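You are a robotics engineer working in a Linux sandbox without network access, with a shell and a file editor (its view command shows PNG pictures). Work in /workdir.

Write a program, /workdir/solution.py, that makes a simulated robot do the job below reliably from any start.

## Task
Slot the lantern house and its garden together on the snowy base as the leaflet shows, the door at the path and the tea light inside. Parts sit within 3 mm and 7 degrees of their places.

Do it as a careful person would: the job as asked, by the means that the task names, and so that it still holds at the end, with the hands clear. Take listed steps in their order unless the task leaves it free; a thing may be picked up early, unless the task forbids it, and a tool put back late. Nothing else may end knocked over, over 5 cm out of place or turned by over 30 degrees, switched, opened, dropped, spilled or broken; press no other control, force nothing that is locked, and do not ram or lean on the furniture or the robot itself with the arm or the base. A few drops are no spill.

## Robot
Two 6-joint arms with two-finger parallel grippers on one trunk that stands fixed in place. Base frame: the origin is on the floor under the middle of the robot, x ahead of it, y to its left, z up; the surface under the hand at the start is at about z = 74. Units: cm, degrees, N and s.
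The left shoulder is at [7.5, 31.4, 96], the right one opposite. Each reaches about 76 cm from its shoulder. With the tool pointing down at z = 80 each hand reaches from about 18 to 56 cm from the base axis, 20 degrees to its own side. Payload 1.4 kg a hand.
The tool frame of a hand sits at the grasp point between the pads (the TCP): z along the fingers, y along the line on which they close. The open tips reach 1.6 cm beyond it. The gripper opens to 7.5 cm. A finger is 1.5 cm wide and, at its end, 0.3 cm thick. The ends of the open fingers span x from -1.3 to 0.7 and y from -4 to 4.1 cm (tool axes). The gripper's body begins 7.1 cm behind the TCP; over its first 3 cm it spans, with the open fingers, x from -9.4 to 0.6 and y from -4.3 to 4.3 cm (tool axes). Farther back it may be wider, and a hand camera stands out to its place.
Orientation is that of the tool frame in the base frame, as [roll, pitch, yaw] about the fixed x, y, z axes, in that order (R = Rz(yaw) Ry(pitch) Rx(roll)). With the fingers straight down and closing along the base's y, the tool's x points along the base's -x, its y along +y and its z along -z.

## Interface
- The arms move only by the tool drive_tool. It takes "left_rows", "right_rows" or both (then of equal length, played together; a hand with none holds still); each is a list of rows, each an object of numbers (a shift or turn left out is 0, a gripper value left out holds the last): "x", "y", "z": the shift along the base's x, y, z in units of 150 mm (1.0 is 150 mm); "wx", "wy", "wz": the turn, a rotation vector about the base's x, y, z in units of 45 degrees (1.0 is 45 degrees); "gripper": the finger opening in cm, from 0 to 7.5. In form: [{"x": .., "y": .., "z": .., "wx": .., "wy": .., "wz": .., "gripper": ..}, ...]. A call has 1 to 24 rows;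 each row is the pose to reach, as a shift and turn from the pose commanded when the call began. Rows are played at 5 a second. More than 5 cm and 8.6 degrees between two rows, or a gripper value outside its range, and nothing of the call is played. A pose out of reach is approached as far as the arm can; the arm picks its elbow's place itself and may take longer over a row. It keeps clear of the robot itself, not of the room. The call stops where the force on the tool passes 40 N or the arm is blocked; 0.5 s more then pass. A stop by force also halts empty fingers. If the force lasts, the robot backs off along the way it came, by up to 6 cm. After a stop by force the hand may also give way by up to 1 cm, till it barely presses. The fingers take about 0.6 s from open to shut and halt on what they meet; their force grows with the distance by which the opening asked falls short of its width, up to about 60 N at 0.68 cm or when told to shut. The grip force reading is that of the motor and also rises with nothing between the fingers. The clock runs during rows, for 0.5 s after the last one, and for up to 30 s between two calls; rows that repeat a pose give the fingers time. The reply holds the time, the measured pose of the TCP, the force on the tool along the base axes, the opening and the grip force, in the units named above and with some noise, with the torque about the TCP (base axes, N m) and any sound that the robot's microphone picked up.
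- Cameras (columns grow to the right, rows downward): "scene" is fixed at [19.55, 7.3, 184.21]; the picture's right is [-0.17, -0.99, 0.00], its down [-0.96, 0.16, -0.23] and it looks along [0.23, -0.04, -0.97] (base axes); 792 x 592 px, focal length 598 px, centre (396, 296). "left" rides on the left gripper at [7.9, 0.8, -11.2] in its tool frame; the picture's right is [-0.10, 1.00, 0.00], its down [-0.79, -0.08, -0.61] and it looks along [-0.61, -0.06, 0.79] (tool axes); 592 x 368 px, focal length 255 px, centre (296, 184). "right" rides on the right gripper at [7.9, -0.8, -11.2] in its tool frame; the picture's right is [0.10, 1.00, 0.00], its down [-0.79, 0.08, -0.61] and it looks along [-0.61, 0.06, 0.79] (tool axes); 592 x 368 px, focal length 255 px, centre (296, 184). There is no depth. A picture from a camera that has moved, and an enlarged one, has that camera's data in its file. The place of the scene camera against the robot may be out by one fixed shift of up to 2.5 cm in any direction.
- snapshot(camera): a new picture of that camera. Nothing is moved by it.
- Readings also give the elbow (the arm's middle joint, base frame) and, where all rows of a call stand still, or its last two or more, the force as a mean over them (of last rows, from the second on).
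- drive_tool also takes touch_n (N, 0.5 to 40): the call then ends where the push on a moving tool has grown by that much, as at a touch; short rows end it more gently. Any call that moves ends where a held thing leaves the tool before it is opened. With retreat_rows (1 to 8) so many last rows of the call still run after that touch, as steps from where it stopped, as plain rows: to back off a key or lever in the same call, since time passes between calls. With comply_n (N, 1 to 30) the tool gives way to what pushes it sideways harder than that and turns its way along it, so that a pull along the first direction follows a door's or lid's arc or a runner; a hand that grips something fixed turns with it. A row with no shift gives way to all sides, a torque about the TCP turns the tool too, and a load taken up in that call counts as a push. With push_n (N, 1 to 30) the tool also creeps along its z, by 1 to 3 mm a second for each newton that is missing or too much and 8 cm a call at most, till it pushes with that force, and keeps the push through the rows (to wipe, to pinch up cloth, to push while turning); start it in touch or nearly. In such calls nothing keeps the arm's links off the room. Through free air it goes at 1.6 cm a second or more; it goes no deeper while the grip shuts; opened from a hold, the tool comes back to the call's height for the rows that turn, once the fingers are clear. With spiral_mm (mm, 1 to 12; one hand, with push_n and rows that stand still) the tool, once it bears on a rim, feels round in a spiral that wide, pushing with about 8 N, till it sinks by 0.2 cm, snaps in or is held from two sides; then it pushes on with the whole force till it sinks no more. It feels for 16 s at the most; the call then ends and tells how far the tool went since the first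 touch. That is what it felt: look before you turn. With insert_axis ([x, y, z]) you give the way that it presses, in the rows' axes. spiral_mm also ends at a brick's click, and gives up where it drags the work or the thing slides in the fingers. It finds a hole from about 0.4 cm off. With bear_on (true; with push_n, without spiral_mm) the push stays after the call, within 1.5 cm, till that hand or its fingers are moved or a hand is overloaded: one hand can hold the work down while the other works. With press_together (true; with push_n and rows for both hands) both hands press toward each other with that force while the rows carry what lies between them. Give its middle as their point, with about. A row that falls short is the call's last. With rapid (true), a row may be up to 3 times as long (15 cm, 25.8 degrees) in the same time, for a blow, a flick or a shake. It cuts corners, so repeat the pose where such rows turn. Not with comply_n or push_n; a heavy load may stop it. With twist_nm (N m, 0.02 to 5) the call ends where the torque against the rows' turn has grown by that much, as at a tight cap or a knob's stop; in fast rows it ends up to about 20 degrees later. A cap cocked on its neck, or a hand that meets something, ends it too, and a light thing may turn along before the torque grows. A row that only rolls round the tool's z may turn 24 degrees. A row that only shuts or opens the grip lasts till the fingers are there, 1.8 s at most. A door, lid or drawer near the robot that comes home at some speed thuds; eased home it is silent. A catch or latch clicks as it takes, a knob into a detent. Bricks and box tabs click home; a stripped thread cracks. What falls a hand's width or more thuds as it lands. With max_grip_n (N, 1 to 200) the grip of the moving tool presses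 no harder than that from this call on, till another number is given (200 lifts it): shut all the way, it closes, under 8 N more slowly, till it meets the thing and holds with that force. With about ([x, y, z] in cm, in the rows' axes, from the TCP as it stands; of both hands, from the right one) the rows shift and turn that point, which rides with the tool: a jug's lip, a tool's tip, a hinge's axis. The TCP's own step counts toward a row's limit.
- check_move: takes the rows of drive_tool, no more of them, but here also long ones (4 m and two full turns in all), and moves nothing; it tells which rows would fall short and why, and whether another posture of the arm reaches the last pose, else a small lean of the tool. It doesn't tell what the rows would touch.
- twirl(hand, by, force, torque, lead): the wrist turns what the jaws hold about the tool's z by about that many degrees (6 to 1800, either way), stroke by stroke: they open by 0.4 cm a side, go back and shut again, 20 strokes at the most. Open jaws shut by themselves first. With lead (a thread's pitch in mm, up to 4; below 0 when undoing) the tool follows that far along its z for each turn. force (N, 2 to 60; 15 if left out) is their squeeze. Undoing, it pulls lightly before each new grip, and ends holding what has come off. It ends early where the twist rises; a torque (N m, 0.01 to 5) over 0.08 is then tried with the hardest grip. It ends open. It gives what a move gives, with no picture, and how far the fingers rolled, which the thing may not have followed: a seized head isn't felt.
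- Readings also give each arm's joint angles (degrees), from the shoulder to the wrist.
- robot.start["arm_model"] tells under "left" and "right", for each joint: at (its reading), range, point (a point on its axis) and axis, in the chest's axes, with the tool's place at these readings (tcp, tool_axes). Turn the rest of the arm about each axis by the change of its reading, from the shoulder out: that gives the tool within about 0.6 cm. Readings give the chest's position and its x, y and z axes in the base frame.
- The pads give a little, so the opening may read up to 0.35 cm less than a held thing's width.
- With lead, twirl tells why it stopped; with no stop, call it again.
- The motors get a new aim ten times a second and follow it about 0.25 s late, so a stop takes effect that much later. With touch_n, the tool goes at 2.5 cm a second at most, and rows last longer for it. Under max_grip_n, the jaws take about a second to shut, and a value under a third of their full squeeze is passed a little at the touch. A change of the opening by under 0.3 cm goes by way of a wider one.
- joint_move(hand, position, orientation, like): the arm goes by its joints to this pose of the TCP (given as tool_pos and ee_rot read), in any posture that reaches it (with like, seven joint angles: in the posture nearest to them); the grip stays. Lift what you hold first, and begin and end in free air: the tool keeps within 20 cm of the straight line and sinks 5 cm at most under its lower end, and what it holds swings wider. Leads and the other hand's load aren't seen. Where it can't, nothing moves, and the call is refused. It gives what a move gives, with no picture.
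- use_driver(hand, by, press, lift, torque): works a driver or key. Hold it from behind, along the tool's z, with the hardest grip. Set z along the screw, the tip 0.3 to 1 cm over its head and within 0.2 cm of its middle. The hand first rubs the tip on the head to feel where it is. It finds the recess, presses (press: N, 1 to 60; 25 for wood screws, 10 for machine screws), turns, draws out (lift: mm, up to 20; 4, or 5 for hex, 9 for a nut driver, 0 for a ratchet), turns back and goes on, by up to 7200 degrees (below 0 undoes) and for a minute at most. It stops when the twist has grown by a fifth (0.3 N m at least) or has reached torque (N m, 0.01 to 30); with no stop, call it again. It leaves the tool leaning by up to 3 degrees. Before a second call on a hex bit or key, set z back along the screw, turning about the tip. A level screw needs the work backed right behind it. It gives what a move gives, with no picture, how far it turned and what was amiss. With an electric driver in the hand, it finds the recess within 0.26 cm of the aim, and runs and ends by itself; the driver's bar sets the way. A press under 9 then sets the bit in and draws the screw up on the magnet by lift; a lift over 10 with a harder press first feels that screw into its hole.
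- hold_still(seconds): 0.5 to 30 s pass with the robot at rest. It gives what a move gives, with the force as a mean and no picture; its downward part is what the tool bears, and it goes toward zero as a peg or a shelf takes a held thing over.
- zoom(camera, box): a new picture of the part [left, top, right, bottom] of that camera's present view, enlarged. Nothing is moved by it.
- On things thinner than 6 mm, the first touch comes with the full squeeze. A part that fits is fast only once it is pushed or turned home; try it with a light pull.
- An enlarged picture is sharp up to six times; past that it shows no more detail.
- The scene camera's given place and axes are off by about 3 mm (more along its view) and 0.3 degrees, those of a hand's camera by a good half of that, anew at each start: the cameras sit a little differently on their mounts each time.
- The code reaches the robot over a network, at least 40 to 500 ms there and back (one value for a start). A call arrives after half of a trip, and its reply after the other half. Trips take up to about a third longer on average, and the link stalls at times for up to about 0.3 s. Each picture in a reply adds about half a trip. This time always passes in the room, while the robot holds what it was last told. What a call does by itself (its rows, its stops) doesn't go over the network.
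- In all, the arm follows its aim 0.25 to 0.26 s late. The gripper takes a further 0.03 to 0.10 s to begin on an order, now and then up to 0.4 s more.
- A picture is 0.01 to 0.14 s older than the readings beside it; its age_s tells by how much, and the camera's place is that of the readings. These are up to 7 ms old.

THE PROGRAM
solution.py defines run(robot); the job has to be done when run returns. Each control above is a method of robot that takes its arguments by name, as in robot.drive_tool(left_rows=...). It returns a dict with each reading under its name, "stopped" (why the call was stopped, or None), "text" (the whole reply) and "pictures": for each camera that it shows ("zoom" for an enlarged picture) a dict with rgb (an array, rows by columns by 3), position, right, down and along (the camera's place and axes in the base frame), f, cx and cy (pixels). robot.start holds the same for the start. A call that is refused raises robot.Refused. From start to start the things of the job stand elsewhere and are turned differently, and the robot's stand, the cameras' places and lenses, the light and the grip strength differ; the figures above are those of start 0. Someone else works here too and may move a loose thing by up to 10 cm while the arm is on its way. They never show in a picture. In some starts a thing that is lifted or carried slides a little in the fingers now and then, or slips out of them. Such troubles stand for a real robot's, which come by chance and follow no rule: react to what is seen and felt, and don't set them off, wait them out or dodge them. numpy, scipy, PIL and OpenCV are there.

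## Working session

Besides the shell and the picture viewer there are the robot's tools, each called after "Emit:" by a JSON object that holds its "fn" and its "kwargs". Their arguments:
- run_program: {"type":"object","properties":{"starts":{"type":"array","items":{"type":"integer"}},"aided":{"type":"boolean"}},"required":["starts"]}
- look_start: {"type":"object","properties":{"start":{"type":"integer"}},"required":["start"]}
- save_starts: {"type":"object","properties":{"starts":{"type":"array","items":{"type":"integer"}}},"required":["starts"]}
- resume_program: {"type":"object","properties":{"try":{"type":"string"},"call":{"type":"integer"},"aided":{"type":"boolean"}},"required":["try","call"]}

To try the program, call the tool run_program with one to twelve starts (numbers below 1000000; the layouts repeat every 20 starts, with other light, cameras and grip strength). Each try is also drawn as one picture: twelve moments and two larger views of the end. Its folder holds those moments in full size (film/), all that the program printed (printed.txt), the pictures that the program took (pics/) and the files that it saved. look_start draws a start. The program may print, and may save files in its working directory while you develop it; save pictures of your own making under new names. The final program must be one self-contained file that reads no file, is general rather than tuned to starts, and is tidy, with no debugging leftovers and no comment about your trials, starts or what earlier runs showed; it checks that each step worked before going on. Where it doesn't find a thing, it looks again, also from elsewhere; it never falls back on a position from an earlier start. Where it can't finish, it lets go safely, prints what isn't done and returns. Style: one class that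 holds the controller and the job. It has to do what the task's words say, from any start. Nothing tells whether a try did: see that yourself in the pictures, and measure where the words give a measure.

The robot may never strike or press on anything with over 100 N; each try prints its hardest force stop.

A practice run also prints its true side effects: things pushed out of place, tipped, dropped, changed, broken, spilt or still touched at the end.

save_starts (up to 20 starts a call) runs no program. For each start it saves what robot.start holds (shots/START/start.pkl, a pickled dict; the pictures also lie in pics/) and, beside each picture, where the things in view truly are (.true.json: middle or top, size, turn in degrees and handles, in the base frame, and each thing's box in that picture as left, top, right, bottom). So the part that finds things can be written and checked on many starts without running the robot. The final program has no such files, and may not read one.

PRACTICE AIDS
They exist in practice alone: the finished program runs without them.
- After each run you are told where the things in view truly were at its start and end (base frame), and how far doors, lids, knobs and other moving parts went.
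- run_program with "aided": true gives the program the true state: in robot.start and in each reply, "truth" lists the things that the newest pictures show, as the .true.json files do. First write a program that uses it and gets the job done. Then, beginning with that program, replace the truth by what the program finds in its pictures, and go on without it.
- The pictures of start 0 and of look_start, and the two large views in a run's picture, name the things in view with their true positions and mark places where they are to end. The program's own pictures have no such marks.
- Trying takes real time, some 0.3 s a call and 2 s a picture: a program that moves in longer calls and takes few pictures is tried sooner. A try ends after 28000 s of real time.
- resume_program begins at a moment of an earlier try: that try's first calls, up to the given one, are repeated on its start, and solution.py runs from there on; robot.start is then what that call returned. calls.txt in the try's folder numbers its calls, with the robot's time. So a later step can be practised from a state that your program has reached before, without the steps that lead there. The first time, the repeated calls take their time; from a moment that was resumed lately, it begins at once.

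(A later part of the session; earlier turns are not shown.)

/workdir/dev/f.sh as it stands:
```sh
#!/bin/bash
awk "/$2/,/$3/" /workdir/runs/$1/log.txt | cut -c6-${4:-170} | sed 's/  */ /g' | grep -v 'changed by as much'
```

View /tmp/m.png

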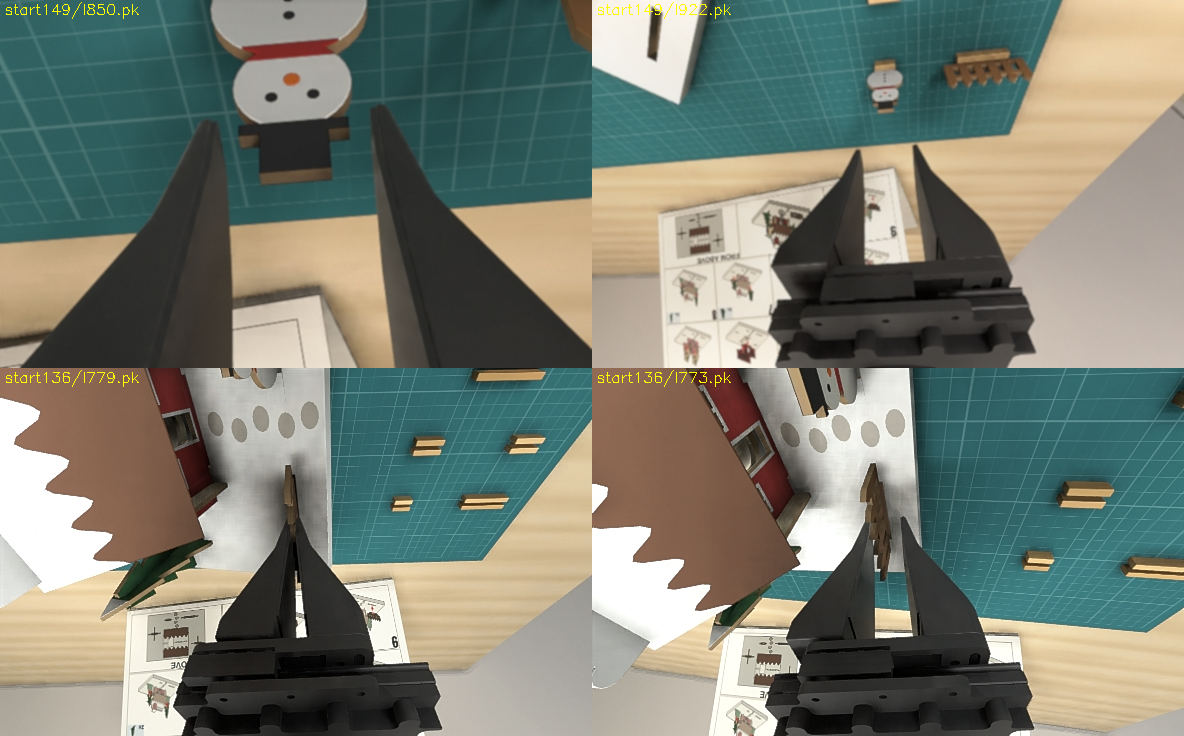

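```bash
cd /workdir && awk '/^def evidence/,0' src/c_vision.py; grep "recognise first gable" runs/036_start136/log.txt | tail -4 | tr -s ' '; bash dev/f.sh 036_start136 "c966 NOTE" "c1074 " 170 | grep "first gable" | grep -v recog | head -16
```

```text
def evidence(item):
    return item.amount * (2 * item.share - 1)


def colour_clue(view, things, model, spot):
    """The view round a spot, at five pixels a cm: how deep the known things lie, and how strongly each pixel speaks
    for each of the model's colours rather than for them, sharp and blurred."""
    half, distance = int(3 * max(model.size)) + 20, apply(inv(world(view.camera)), [spot])[0, 2]
    scale, middle_pixel = 5 * max(distance, 5) / view.f, project(view, [spot])[0]
    clue = Record(camera=view.camera, screens=view.screens, f=view.f * scale, centre=(view.centre - middle_pixel) * scale + half)
    grid = np.indices((2 * half, 2 * half))[::-1].transpose(1, 2, 0) + 0.5
    pixels = (grid - half) / scale + middle_pixel
    rgb = sample_image(view.rgb, pixels) * balance(view)
    depth, owner, expected, _ = (a.reshape(grid.shape[:2] + a.shape[1:]) for a in cast(clue, things, grid.reshape(-1, 2)))
    shown = ((pixels > 0) & (pixels < view.size) & (abs(grid - half) < half - 1)).all(-1)
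    known = ndimage.maximum_filter(np.exp(-(colour_gap(rgb, expected) / 0.09) ** 2), 3)
    own = np.exp(-(colour_gap(rgb, HALF_SHADE * model.dots.palette[:, None, None]) / 0.09) ** 2)
    odds = np.log((own + 0.05) / (known + 0.15)).clip(-1.5, 1.5).astype(np.float32) * (owner < len(things))
    clue.depth, clue.odds = np.where(shown, depth, 0), [ndimage.gaussian_filter(odds, (0, blur, blur)) for blur in (0, 2)]
    return clue


def colour_merit(clues, model, poses, rough=False):
    """For each pose, the odds summed over what is seen of the model, and that area."""
    some, total, area = slice(None, None, 1 + rough), 0, 0
    points, normals, tones = model.dots.points[some], model.dots.normals[some], model.dots.tones[some]
    for clue in clues:
        relative = inv(world(clue.camera)) @ poses
        x, y, z = relative[:, :3].transpose(1, 0, 2).astype(np.float32) @ np.c_[points, np.ones(len(points))].T.astype(np.float32)
        z = np.maximum(z, 1)
        column, row = ((at + clue.f * a / z).clip(0, len(clue.depth) - 1).astype(np.int16) for at, a in zip(clue.centre, (x, y)))
        facing = np.maximum(inv(relative)[:, :3, 3] @ normals.T - (points * normals).sum(1), 0)
        weight = facing / z ** 3 * (z < clue.depth[row, column] + 0.4) * (clue.f / 5) ** 2 * model.dots.area * some.step
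        total, area = total + (weight * clue.odds[rough][tones, row, column]).sum(1), area + weight.sum(1)
    return total, area


def likely_poses(clues, item, spot, floor):
    """A few poses near the spot, in any turn, in which the item covers what has its colours and keeps above the floor."""
    model, count = item.shape, 16000
    eye, centre = world(clues[-1].camera)[:3, 3], shift(*model.centre)
    rocks = from_vector(RANDOM.normal(size=(count, 6)) * RANDOM.choice([3, 12, 40, 200], (count, 1)) * [0, 0, 0, 1, 1, 0])
    turns = turn('z', RANDOM.uniform(0, 360, count)) @ rocks @ RANDOM.choice(item.rests, count) @ inv(centre)
    heights = ground(spot) + RANDOM.choice([0, 0, 0.8, BASE_HEIGHT], count) - apply(turns, model.corners)[..., 2].min(1)
    places = eye + np.outer((heights - eye[2]) / (spot[2] - eye[2]), spot - eye)
    poses = shift(*(places + RANDOM.normal(size=(count, 3)) * [1, 1, 0] * max(model.size) / 6).T) @ turns

    def merit(tries, rough):
        corners = apply(tries, model.corners)
        above = (corners[..., 2] - floor(corners)).min(1)
        total, area = colour_merit(clues, model, tries, rough)
        return total - (area + 5) * np.maximum(0.1 * above, -above)

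    merits = merit(poses, True)
    for keep, spread in ((300, 0.8), (200, 0.6), (100, 0.45), (60, 0.3), (40, 0.2), (30, 0.12)):
        steps = RANDOM.normal(size=(6000, 6)) * spread * np.repeat([1, 100 / max(model.size)], 3)
        steps[::6000 // keep] = 0
        tries = poses[np.argsort(-merits)[:keep], None] @ (centre @ from_vector(steps) @ inv(centre)).reshape(keep, -1, 4, 4)
        merits = merit(tries.reshape(-1, 4, 4), spread > 0.4).reshape(keep, -1)
        poses, merits = tries[np.arange(keep), merits.argmax(1)], merits.max(1)
    best = []
    for pose in poses[np.argsort(-merits)]:
        twins = apply(pose @ turn('z', np.array([0, 180 * item.flat])), model.skin)
        if all(norm(twins - apply(other, model.skin), axis=2).mean(1).min() > 0.7 for other in best):
            best.append(pose)
    return best[:8]


def recognise(views, clues, things, item, poses, rise, rock):
    """Tries the item near each of the poses and leaves it in the one that fits best, by edges and by colours.
    Returns how sure that is; at about 1 there is no doubt."""
    slide, things, trials, fits = 0.25 + 0.1 * max(item.shape.size), things + [item], [], []
    for item.pose in poses:
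        trials.append((search(views[-1], things, [item], upright_freedom(item, slide, rise, rock, 10), 200), item.pose))
    for _, item.pose in sorted(trials, key=lambda trial: -trial[0])[:5]:
        search(views[-1], things, [item], upright_freedom(item, slide / 3, rise, rock, 4), 300)
        refine(views, things, [item], [upright_freedom(item, 0.5, rise, rock, 5)], (6, 4))
        (merit,), (area,) = colour_merit(clues, item.shape, item.pose[None])
        fits.append((evidence(item) + 2 * merit, item.pose, item.share, item.amount, merit / (area + 1)))
    _, item.pose, item.share, item.amount, tint = max(fits, key=lambda fit: fit[0])
    return (item.share + 0.2 * min(tint, 1)) * (item.amount > 45)


def compare_twin(view, things, item):
    """Weighs the item's pose against the turned one that looks nearly the same, and keeps the likelier."""
    fits, start = [], item.pose
    for yaw in (0, item.twin):
        item.pose = start @ turn('z', yaw)
        search(view, things, [item], upright_freedom(item, 0.3, 0.15, 2, 3), 300)
        refine([view], things, [item], [upright_freedom(item, 0.4, 0.2, 2, 3)], (6, 4))
        fits.append((evidence(item), item.pose, item.share, item.amount))
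    lead = item.lead + fits[0][0] - fits[1][0]
    item.lead, (_, item.pose, item.share, item.amount) = abs(lead), fits[int(lead < 0)]


def zoom_box(view, points):
    """The part of the picture, in its own proportions, that holds the points."""
    pixels = project(view, points).clip(0, view.size)
    size = view.size * np.clip(((pixels.max(0) - pixels.min(0) + 16) / view.size).max(), 1 / 5.5, 0.6)
    corner = np.clip((pixels.max(0) + pixels.min(0) - size) / 2, 0, view.size - size)
    return [int(value) for value in (*corner, *(corner + size))]
2019 c1461 recognise first gable 2 [13.03 0.72 -1.02] 0.08/25 sure -0.00 err [18.63 2.92 -7.72] yaw 38.5/-86.0 tilt 93.9/1 1.2s
2020 c1461 recognise first gable 4 [19.97 1.73 3.54] 0.00/0 sure 0.00 err [25.57 3.93 -3.16] yaw 130.5/-86.0 tilt 64.8/1 0.2s
2023 c1462 recognise first gable 2 [23.74 -0.04 -0.68] 0.82/87 sure 0.77 err [29.34 2.16 -7.38] yaw -55.2/-86.0 tilt 65.1/1 1.1s
2024 c1462 recognise first gable 4 [21.97 -1.62 2.34] 0.00/0 sure 0.00 err [27.57 0.58 -4.36] yaw 106.4/-86.0 tilt 132.9/1 0.2s
c970 first gable 0.16/166 [ 0. -0. -0. 0.32 0.32 0.05] err [-0.04 -0.01 0.08] yaw -86.0/-86.0 tilt 0.4/1
c974 first gable 0.19/167 [-0.02 0. -0.01 0.12 0.33 0.01] err [-0.04 -0. 0.09] yaw -85.9/-86.0 tilt 0.4/1
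c976 first gable 0.00/14 [-0.01 -0. -0. 0.05 -0.05 -0.02] err [ 3.79 -13.8 -2. ] yaw -0.0/94.0 tilt 0.1/1
c978 first gable 0.16/166 [-0. -0. -0.01 0.2 0.03 -0.13] err [-0.06 -0.01 0.07] yaw -86.1/-86.0 tilt 0.5/1
c991 first gable 0.03/235 [ 0.05 0. -0. -1.13 0.06 -0.22] err [ 3.85 -13.71 -2. ] yaw -0.2/94.0 tilt 1.1/1
c1003 first gable 0.01/161 [ 0.01 0. 0. -0.72 -0.1 -0.02] err [ 3.8 -13.74 -2. ] yaw -0.0/94.0 tilt 0.7/1
c1015 first gable 0.01/223 [ 0.01 0. -0. 0.12 -0.05 0.01] err [ 3.8 -13.81 -2. ] yaw 0.0/94.0 tilt 0.1/1
c1027 first gable 0.00/178 [-0. -0. 0. -0.19 -0.02 -0.02] err [ 3.8 -13.78 -2. ] yaw -0.0/94.0 tilt 0.2/1
c1037 first gable 0.56/27 [-0.02 0. -0.01 0.4 0.09 -0.22] err [-0.05 -0. 0.09] yaw -86.2/-86.0 tilt 0.4/1
c1039 first gable 0.04/146 [-0.03 -0. -0. 1.26 -0.66 0.07] err [ 3.72 -13.9 -2. ] yaw 0.1/94.0 tilt 1.4/1
c1041 first gable 0.59/27 [ 0. 0.03 0. 0.42 0.24 -0.02] err [-0.05 -0.03 0.08] yaw -86.0/-86.0 tilt 0.8/1
c1049 first gable 0.66/36 [ 0.01 0. 0.06 0.37 -0.3 0.26] err [-0.13 -0.15 0.16] yaw -84.8/-86.0 tilt 0.5/1
c1051 first gable 0.00/230 [-0.02 -0. -0. 0. -0.16 0. ] err [ 3.77 -13.8 -2. ] yaw 0.0/94.0 tilt 0.2/1
c1053 first gable 0.62/36 [ 0.12 -0. 0.07 0.96 0.14 0.72] err [-0.11 -0.14 0.14] yaw -85.3/-86.0 tilt 1.2/1
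```

```bash
cd /workdir && export OMP_NUM_THREADS=1; bash dev/f.sh 036_start149 "c32 STEP" "c49 " 150 | head -14; grep -B5 "bearings" runs/036_start137/log.txt | tr -s ' ' | cut -c1-150;  grep -B5 "left its place" runs/036_start138/log.txt | tr -s ' ' | cut -c1-150; grep -B9 "missed the tea" runs/036_start143/log.txt | tr -s ' ' | cut -c1-150; grep  "STEP tea" runs/036_start143/log.txt
```

```text
c32 STEP chimney board left 2.8 [ 0. 0. 3.35 46.59 -0. 173.87] w 2.6 [ 12. 21. 0. 0. 0. 180.]
c38 look left True [ 0.27 0.11 -0.07 -0.1 0.09 0.05] board 0.92/1122
c38 chimney 0.95/176 [ 0.06 -0.15 -0.12 1.23 -0.15 -0.35] err [0.07 0.01 0.01] yaw 153.0/-26.5 tilt 0.1/0
c42 look left True [ 0.01 -0.12 -0.01 -0.12 0.07 0.14] board 0.89/1070
c42 chimney 0.57/33 [ 0.92 -4.53 -0.51 -1.19 -1.28 26. ] err [ 1.86 12.89 -0.51] yaw 179.0/-36.5 tilt 1.8/0
c42 hover [ 0.76 -4.1 -1.24 13.71 -1.24 22.07]
c45 look left True [-0.07 -0.29 0.03 1.31 0.54 0.16] board 0.58/796
c45 chimney 0.15/106 [ 0.01 0.01 -0. -0.23 -0.91 0. ] err [ 1.88 12.87 -0.51] yaw 179.0/-36.5 tilt 2.6/0
c45 NOTE the chimney is not where it was; looking round
c45 SURVEY 2
c49 look left True [-0.06 -0.01 0.1 -0.15 -0.24 -0.06] board 0.75/574
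 59 c43 STEP base left [-1.2 -3.42 2.2 0. 0. 90.57] [-8. 0. 2.2 0. 0. 75. ]
 69 c49 look left True [ 0.01 0.07 0.11 -0.15 0.3 0.2 ] board 0.98/696
 69 c49 base 0.95/517 [ 0.04 -0.02 0. -0. -0. -0.02] err [0.05 0. 0.05] yaw 90.6/90.6 tilt 0.0/0
 76 c52 look left False [ 0.03 -0.02 -0.03 0.02 0.03 0.08] board 0.52/381
 76 c52 base 0.08/346 [0. 0. 0. 0. 0. 0.] err [ 5.52 -5.53 0.05] yaw 90.6/90.6 tilt 0.0/0
 76 c52 NOTE the left camera did not find its bearings; looking round
 586 c474 first gable 0.48/46 [ 0.03 0. -0.05 0.62 0.22 0. ] err [-0.04 0.04 -0.05] yaw 14.6/15.0 tilt 0.1/0
 586 c474 second gable 0.79/12 [-0.01 0. -0.48 -8.18 0.82 0.82] err [-0.19 0.68 -0.53] yaw 15.8/15.0 tilt 8.5/0
 586 c474 roof 0.93/416 [-0.02 0.12 -0.07 0.61 -0.17 -0.18] err [-0.04 0.02 -0. ] yaw 104.0/104.0 tilt 0.4/0
 586 c474 released first gable [-0.04 -0. -0.05 0.06 -0.13 -0.23] 0.48/46 SITS
 586 c474 released second gable [-0.04 -0. -0.48 -8.43 0.82 0.99] 0.79/12 not seated
 586 c474 NOTE the second gable seems to have left its place; looking round
 113 c80 tea light 0.82/191 [ 0. -0.04 0.03 -0.05 0.32 -0.41] err [-0.04 -0.01 0.08] yaw -0.8/92.1 tilt 21.3/21
 116 c84 look left True [ 0.07 -0.11 -0.08 0.07 0.14 0.24] board 0.99/374
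 116 c84 tea light 0.82/212 [-0.03 0. 0.04 -0.09 -0.24 -0.03] err [-0.06 0. 0.13] yaw -0.8/92.1 tilt 21.1/21
 116 c84 hover [ 0.08 -0.15 -0.14 -0.16 0.26 -0.1 ]
 118 c87 look left True [ 0.03 0.01 0. 0.05 0.05 -0.03] board 0.83/389
 118 c87 tea light 0.81/212 [ 0.04 -0.01 0.08 0. -0.13 0.09] err [ 0. -0.01 0.19] yaw -0.7/92.1 tilt 20.9/21
 119 c89 ! stopped in row 3 (left hand): the force on the tool changed by as much as was asked; the commanded pose now lies on the row's line, as far 
 120 c90 ! stopped in row 3 (left hand): the force on the tool changed by as much as was asked; the commanded pose now lies on the row's line, as far 
 120 c90 feel left 1.35 F [1.2, -0.9, -0.2]
 121 c91 NOTE the fingers missed the tea light; looking round
 108 c74 STEP tea light base left 2.1 [  0.13   0.04   0.85   2.62 -19.89  14.85] w 3.6
 129 c98 STEP tea light base left 2.5 [  0.17  -0.1    0.92  -7.85 -29.31 -29.31] w 3.6
```

```bash
cd /workdir; ls; wc -l src/*.py dev/hooks.py; cat src/d_job.py
```

```text
dev
log.txt
mont.py
pics
runs
shots
show_truth.py
solution.py
src
src_old
src_v1
src_v2
src_v3
src_v4
src_v5
src_v6
src_v7
src_v8
start0
   172 src/a_geometry.py
   276 src/b_models.py
   507 src/c_vision.py
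   181 src/d_job.py
   522 src/e_control.py
   515 src/f_handling.py
    11 src/g_run.py
   170 dev/hooks.py
  2354 total

# -------------------------------------------------------------------------------------- the job

GRASP = np.dtype([('pose', float, (4, 4)), ('width', float), ('opening', float), ('cost', float), ('low', bool)])
TILTS = (-10, 0, 10, 20, 30, 40, 47)
ALONG, ACROSS, ALL_ROUND = (0, 180), (90, -90), range(0, 360, 15)
UPRIGHT, FLAT = np.eye(4), turn('x', 90)
FOUND, FITS, MISFITS, SURE_LEAD = 0.65, 0.55, 0.3, 12
TIGHT, LEEWAY, DEGREES_PER_CM = 0.6, 0.42, 15.5


def grasps(spots, headings, tilts, width, slack, frame=UPRIGHT, low=False):
    """Tool poses in a part's axes, for spots of the fingertips in the frame, each with a cost.
    In a low grasp the fingertips go on down to what lies under them."""
    return [(frame @ hand_pose(x, y, z, heading, tilt) @ shift(z=-FINGERTIP), width, min(width + slack, 7.5), cost, low)
            for x, y, z, cost in spots for heading in headings for tilt in tilts]


def low_grasps(frame, headings, tilts, width, slack, cost=0.0):
    """With the fingertips' lowest corners just over the frame's origin."""
    return [grasp for heading in headings for tilt in tilts
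            for spot in [(0.38 * np.sign(tilt), 0, 0.16 + 0.6 * abs(np.sin(np.radians(tilt))), cost)]
            for grasp in grasps([spot], [0], [tilt], width, slack, frame @ turn('z', heading), True)]


def plate_grasps(z, *offsets):
    return grasps([(0, 0, z, 0)] + [(side * x, 0, z, 0.5 * x) for x in offsets for side in (1, -1)], ALONG, TILTS, PLY, 1.4)


def pointed_grasps():
    """The fingers must pass beside the other half, or else hold the tip alone."""
    beside = [grasps([(side * (0.98 + 1.6 * np.tan(np.radians(tilt))), 0, 5.0, 0)], [heading], [tilt], PLY, 1.4)
              for side, heading in zip((1, -1), ALONG) for tilt in (0, 10)]
    tip = [grasps([(0, 0, 7.0 + 0.25 * np.sin(np.radians(tilt)), 1)], ALONG, [tilt], PLY, 1.4) for tilt in TILTS[1:]]
    return sum(beside + tip, [])


def rim_grasps(frame, points, angles):
    """By the faces of a plate that lies in the frame's x and z and has these points, from several sides."""
    rows = []
    for side, offset in product(frame @ turn('y', np.array(angles)), (-0.3, 0, 0.3)):
        x, _, z = apply(inv(side), points).T
        across = x.min() + (0.5 + offset) * np.ptp(x)
        rows += grasps([(across, 0, z[abs(x - across) < 0.6].max() - 1.6, 1 + abs(offset))], ALONG, [0], PLY, 1.4, side)
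    return rows


def edge_grasps(*spans, slack=1.2):
    """By the edges of a plate that lies. A span is its middle (x, z), its angle from upright, its width and a cost."""
    return [grasp for x, z, angle, width, cost in spans for side in ((1, -1) if x else (1,))
            for frame in [inv(FLAT) @ planar(side * x, -z, -PLY / 2, side * angle)]
            for grasp in low_grasps(frame, ALONG, (-20, 0, 20, 38, 55), width, slack, cost)]


def light_grasps(tilts):
    """The fingertips stay above the ring."""
    return [grasp for tilt in tilts for sin in [np.sin(np.radians(tilt))]
            for grasp in grasps([(0, 0, 0.7 + 0.45 * abs(sin), 0)], [0], [tilt], 3.6, 2.2, shift(0.4 * sin))]


def chimney_grasps(tilts, sink=0.0):
    return [grasp for headings, width, cost in ((ALONG, 2.6, 0), (ACROSS, 2.2, 0.5)) for heading in headings for tilt in tilts
            for x in [sink * np.sign(tilt)]
            for grasp in grasps([(x, 0, 2.3, cost), (x, 0, 3.35, cost + 1)], [0], [tilt], width, 1.8, turn('z', heading))]


def turned(rows, yaws):
    return [(turn('z', yaw) @ pose, *rest) for yaw in yaws for pose, *rest in rows]


def part(name, model, colours, usual, rescues, rests, rock=3.0, turns=range(0, 360, 30), twin=None):
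    """A thing to be fitted, with its usual grasps and more for when it has fallen. It lies in one of the rests,
    turned any way and rocked by about so many degrees. Turned by its twin angle it looks nearly the same;
    its lead tells how sure its turn is."""
    item = thing(name, model)
    more = usual + [(pose, width, opening, cost + 2, low) for pose, width, opening, cost, low in rescues]
    tight = [(pose, width, width + TIGHT, cost + 4, low) for pose, width, opening, cost, low in more if opening > width + TIGHT]
    item.grasps, item.all_grasps = np.rec.array(usual, GRASP), np.rec.array(more + tight, GRASP)
    item.colours, item.rests, item.rock, item.turns, item.twin, item.lead = colours, rests, rock, turns, twin, 0.0
    item.known = item.seen = item.flat = name in RACKS
    item.placings = 0
    item.rack = item.pose = planar(*RACKS[name][:2], 0, RACKS[name][2]) if item.flat else np.eye(4)
    return item


def in_rack(item):
    return item.flat and not item.parent and tilt_of(item.pose) < 20 and norm((item.pose - item.rack)[:3, 3]) < 2


def unsure(item):
    return item.twin and not item.parent and item.lead < SURE_LEAD


def missing(item):
    return item.share < MISFITS and item.amount > 30


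def doubles(item, other):
    """Whether two things of one colour would be in the same place."""
    parallel = abs(world(item)[:3, 1] @ world(other)[:3, 1]) > 0.9
    return parallel and item.colours == other.colours and norm(middle(item) - middle(other)) < 2


def lose(item):
    """Gives up what is known of the item's place, but for a hint where to look."""
    item.pose, item.parent, item.known, item.lead = world(item), None, False, 0.0


def shun(item, grasp, price=3):
    """Makes a grasp, and those like it, dearer."""
    for rows in (item.grasps, item.all_grasps):
        distance, angle = apart(grasp.pose, rows.pose)
        rows.cost += price * np.exp(-(distance / 1.5) ** 2 - (angle / 25) ** 2)


def make_plates():
    """A gable that lies is too wide for the jaws, so one fingertip goes into a slot of it."""
    wall = [RED], plate_grasps(4.6, 1.5), edge_grasps(
        (0, 3.3, 0, 6.6, 0), (1.6, 3.3, 0, 6.6, 0.3), (3.1, 3.8, 0, 5.6, 0.6), (4.3, 3.8, 0, 5.6, 1), (0, 0.22, 90, 4.8, 2))
    kinds = {'door wall': (wall_shape(True), *wall), 'window wall': (wall_shape(False), *wall),
             'gable': (gable_shape(), [BEIGE], plate_grasps(7.0), edge_grasps((0.855, 1.5, 90, 6.62, 0), slack=0.42)),
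             'tabbed half': (tabbed_tree_shape(), [GREEN], plate_grasps(5.7),
                             edge_grasps((0, 1.15, 90, 4.8, 0), (0, 3.4, 90, 3.8, 0.5), (0, 5.6, 90, 2.8, 1), (0, 0.22, 90, 2.4, 2))),
             'pointed half': (pointed_tree_shape(), [GREEN], pointed_grasps(),
                              edge_grasps((0, 0.15, 90, 4.8, 0.5), (0, 2.4, 90, 3.8, 0), (0, 4.6, 90, 2.8, 1))),
             'snowman': (snowman_shape(), [WHITE, RED, BLACK],
                         plate_grasps(4.3) + grasps([(0, 0, 5.65, 3)], ACROSS, TILTS, 1.2, 1.4),
                         edge_grasps((0, 2.05, 90, 3.0, 0), (0, 3.2, 0, 6.4, 1), (0, 4.15, 90, 2.1, 1))),
             'fence': (fence_shape(), [TAN], plate_grasps(2.2, 1.2) + grasps([(0, 0, 2.2, 3)], ACROSS, TILTS, 6.68, 1.4),
                       edge_grasps((0, 2.2, 90, 6.68, 0), (1.8, 1.95, 0, 3.9, 0.5), (0, 0.22, 90, 4.4, 2)))}
    return [part(name, model, colours, usual, edges + rim_grasps(UPRIGHT, model.skin, ALL_ROUND[::2]), [FLAT, UPRIGHT], 6)
            for name in RACKS for key, (model, colours, usual, edges) in kinds.items() if name.endswith(key)]


def make_parts():
    crest = [(-0.3, 0, 5.4, 0), (-1.7, 0, 5.4, 0.5), (-3.2, 0, 5.4, 1.5), (3.7, 0, 5.4, 3)]
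    crest = (grasps(crest, ALONG, TILTS, PLY, 1.8) + grasps([(-1.6, 0, 5.6, 3)], ACROSS, TILTS, 5.1, 1.6)
             + grasps([(3.73, 0, 5.6, 4)], ACROSS, TILTS, 1.34, 1.4))
    eave = shift(0, 3.65, 1.15) @ turn('x', 45)
    slopes = turned(rim_grasps(eave, apply(eave, np.mgrid[-4.7:4.8:0.47, :1, -1.45:1.5:0.58].reshape(3, -1).T), range(90, 271, 30)), ALONG)
    slants = chimney_grasps((-105, -90, -75, -60, -50, -44, 52, 62, 75, 90, 105, 120, 128, 135), 0.5)
    sides = [turn('x', 88.5), turn('y', 88.5)]
    ends = turned([grasp for side, headings in zip(sides, (ALONG, ACROSS))
                   for grasp in low_grasps(inv(resting(chimney_shape(), side)), headings, TILTS[1::2] + (47,), 3.85, 1.8, 4)], ALONG)
    return make_plates() + [
        part('base', base_shape(), [WHITE], low_grasps(shift(y=RING_Y), ALL_ROUND, TILTS[1:], 4.3, 2.0), [], [UPRIGHT], 0, twin=180),
        part('roof', roof_shape(), [BROWN], crest, slopes, [UPRIGHT], 4, twin=180),
        part('chimney', chimney_shape(), [RED], chimney_grasps(TILTS) + slants,
             chimney_grasps((-140, 140, 180)) + chimney_grasps((-40, 40, 47, 52), -0.5) + ends, [UPRIGHT] + sides, twin=90),
        part('tea light', light_shape(), [WHITE], turned(light_grasps((-35, -20, *TILTS, 60, 72)), ALL_ROUND),
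             turned(light_grasps((-120, -60, 100, 135, 170)), ALL_ROUND), [UPRIGHT], 10, [0])]


def step(name, seat, turns, entry, supports=(), on='base', press=0.3, snug=LEEWAY, leeway=LEEWAY):
    """A part's seat, the turns that leave it the same, and the height over it at which the joint begins.
    The hand aims that much past the seat to press it home. The part is in its place if it is seen within
    the snug distance when it is let go, and within the leeway later on."""
    seats = (seat[..., None, :, :] @ turn('z', np.array(turns))).reshape(-1, 4, 4)
    return Record(name=name, seats=seats, entry=entry, supports=supports, on=on, press=press, snug=snug, leeway=leeway)


def slot(name):
    return shift(*SLOTS[name][:2], -1)


WALLS, GABLES = ('door wall', 'window wall'), ('first gable', 'second gable')
ROOF_SEAT = shift(0, RING_Y, 9.2 - ROOF_INSIDE)
STEPS = [step('tea light', shift(y=RING_Y), ALL_ROUND, 0.5),
         step('door wall', slot('door wall'), ALONG, 1.0),
         step('window wall', slot('window wall'), ALONG, 1.0),
         step('first gable', shift(-3.6, RING_Y), ACROSS, 5.6, WALLS),
         step('second gable', shift(3.6, RING_Y), ACROSS, 5.6, WALLS),
         step('roof', ROOF_SEAT, [0], 1.5, GABLES, press=-0.1, snug=0.16, leeway=0.3),
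         step('chimney', shift(CHIMNEY_X, 0, ROOF_RIDGE - 1.03), ALONG, 1.85, on='roof', press=0.1),
         step('first tabbed half', slot('left'), ALONG, 1.0),
         step('second tabbed half', slot('right'), ALONG, 1.0),
         step('first pointed half', raised(slot('left'), 1), ACROSS, 6.8, ['first tabbed half']),
         step('second pointed half', raised(slot('right'), 1), ACROSS, 6.8, ['second tabbed half']),
         step('snowman', slot('snowman'), [0], 1.0),
         step('fence', slot('fence'), ALONG, 1.0)]
STEP_OF = {each.name: each for each in STEPS}
```

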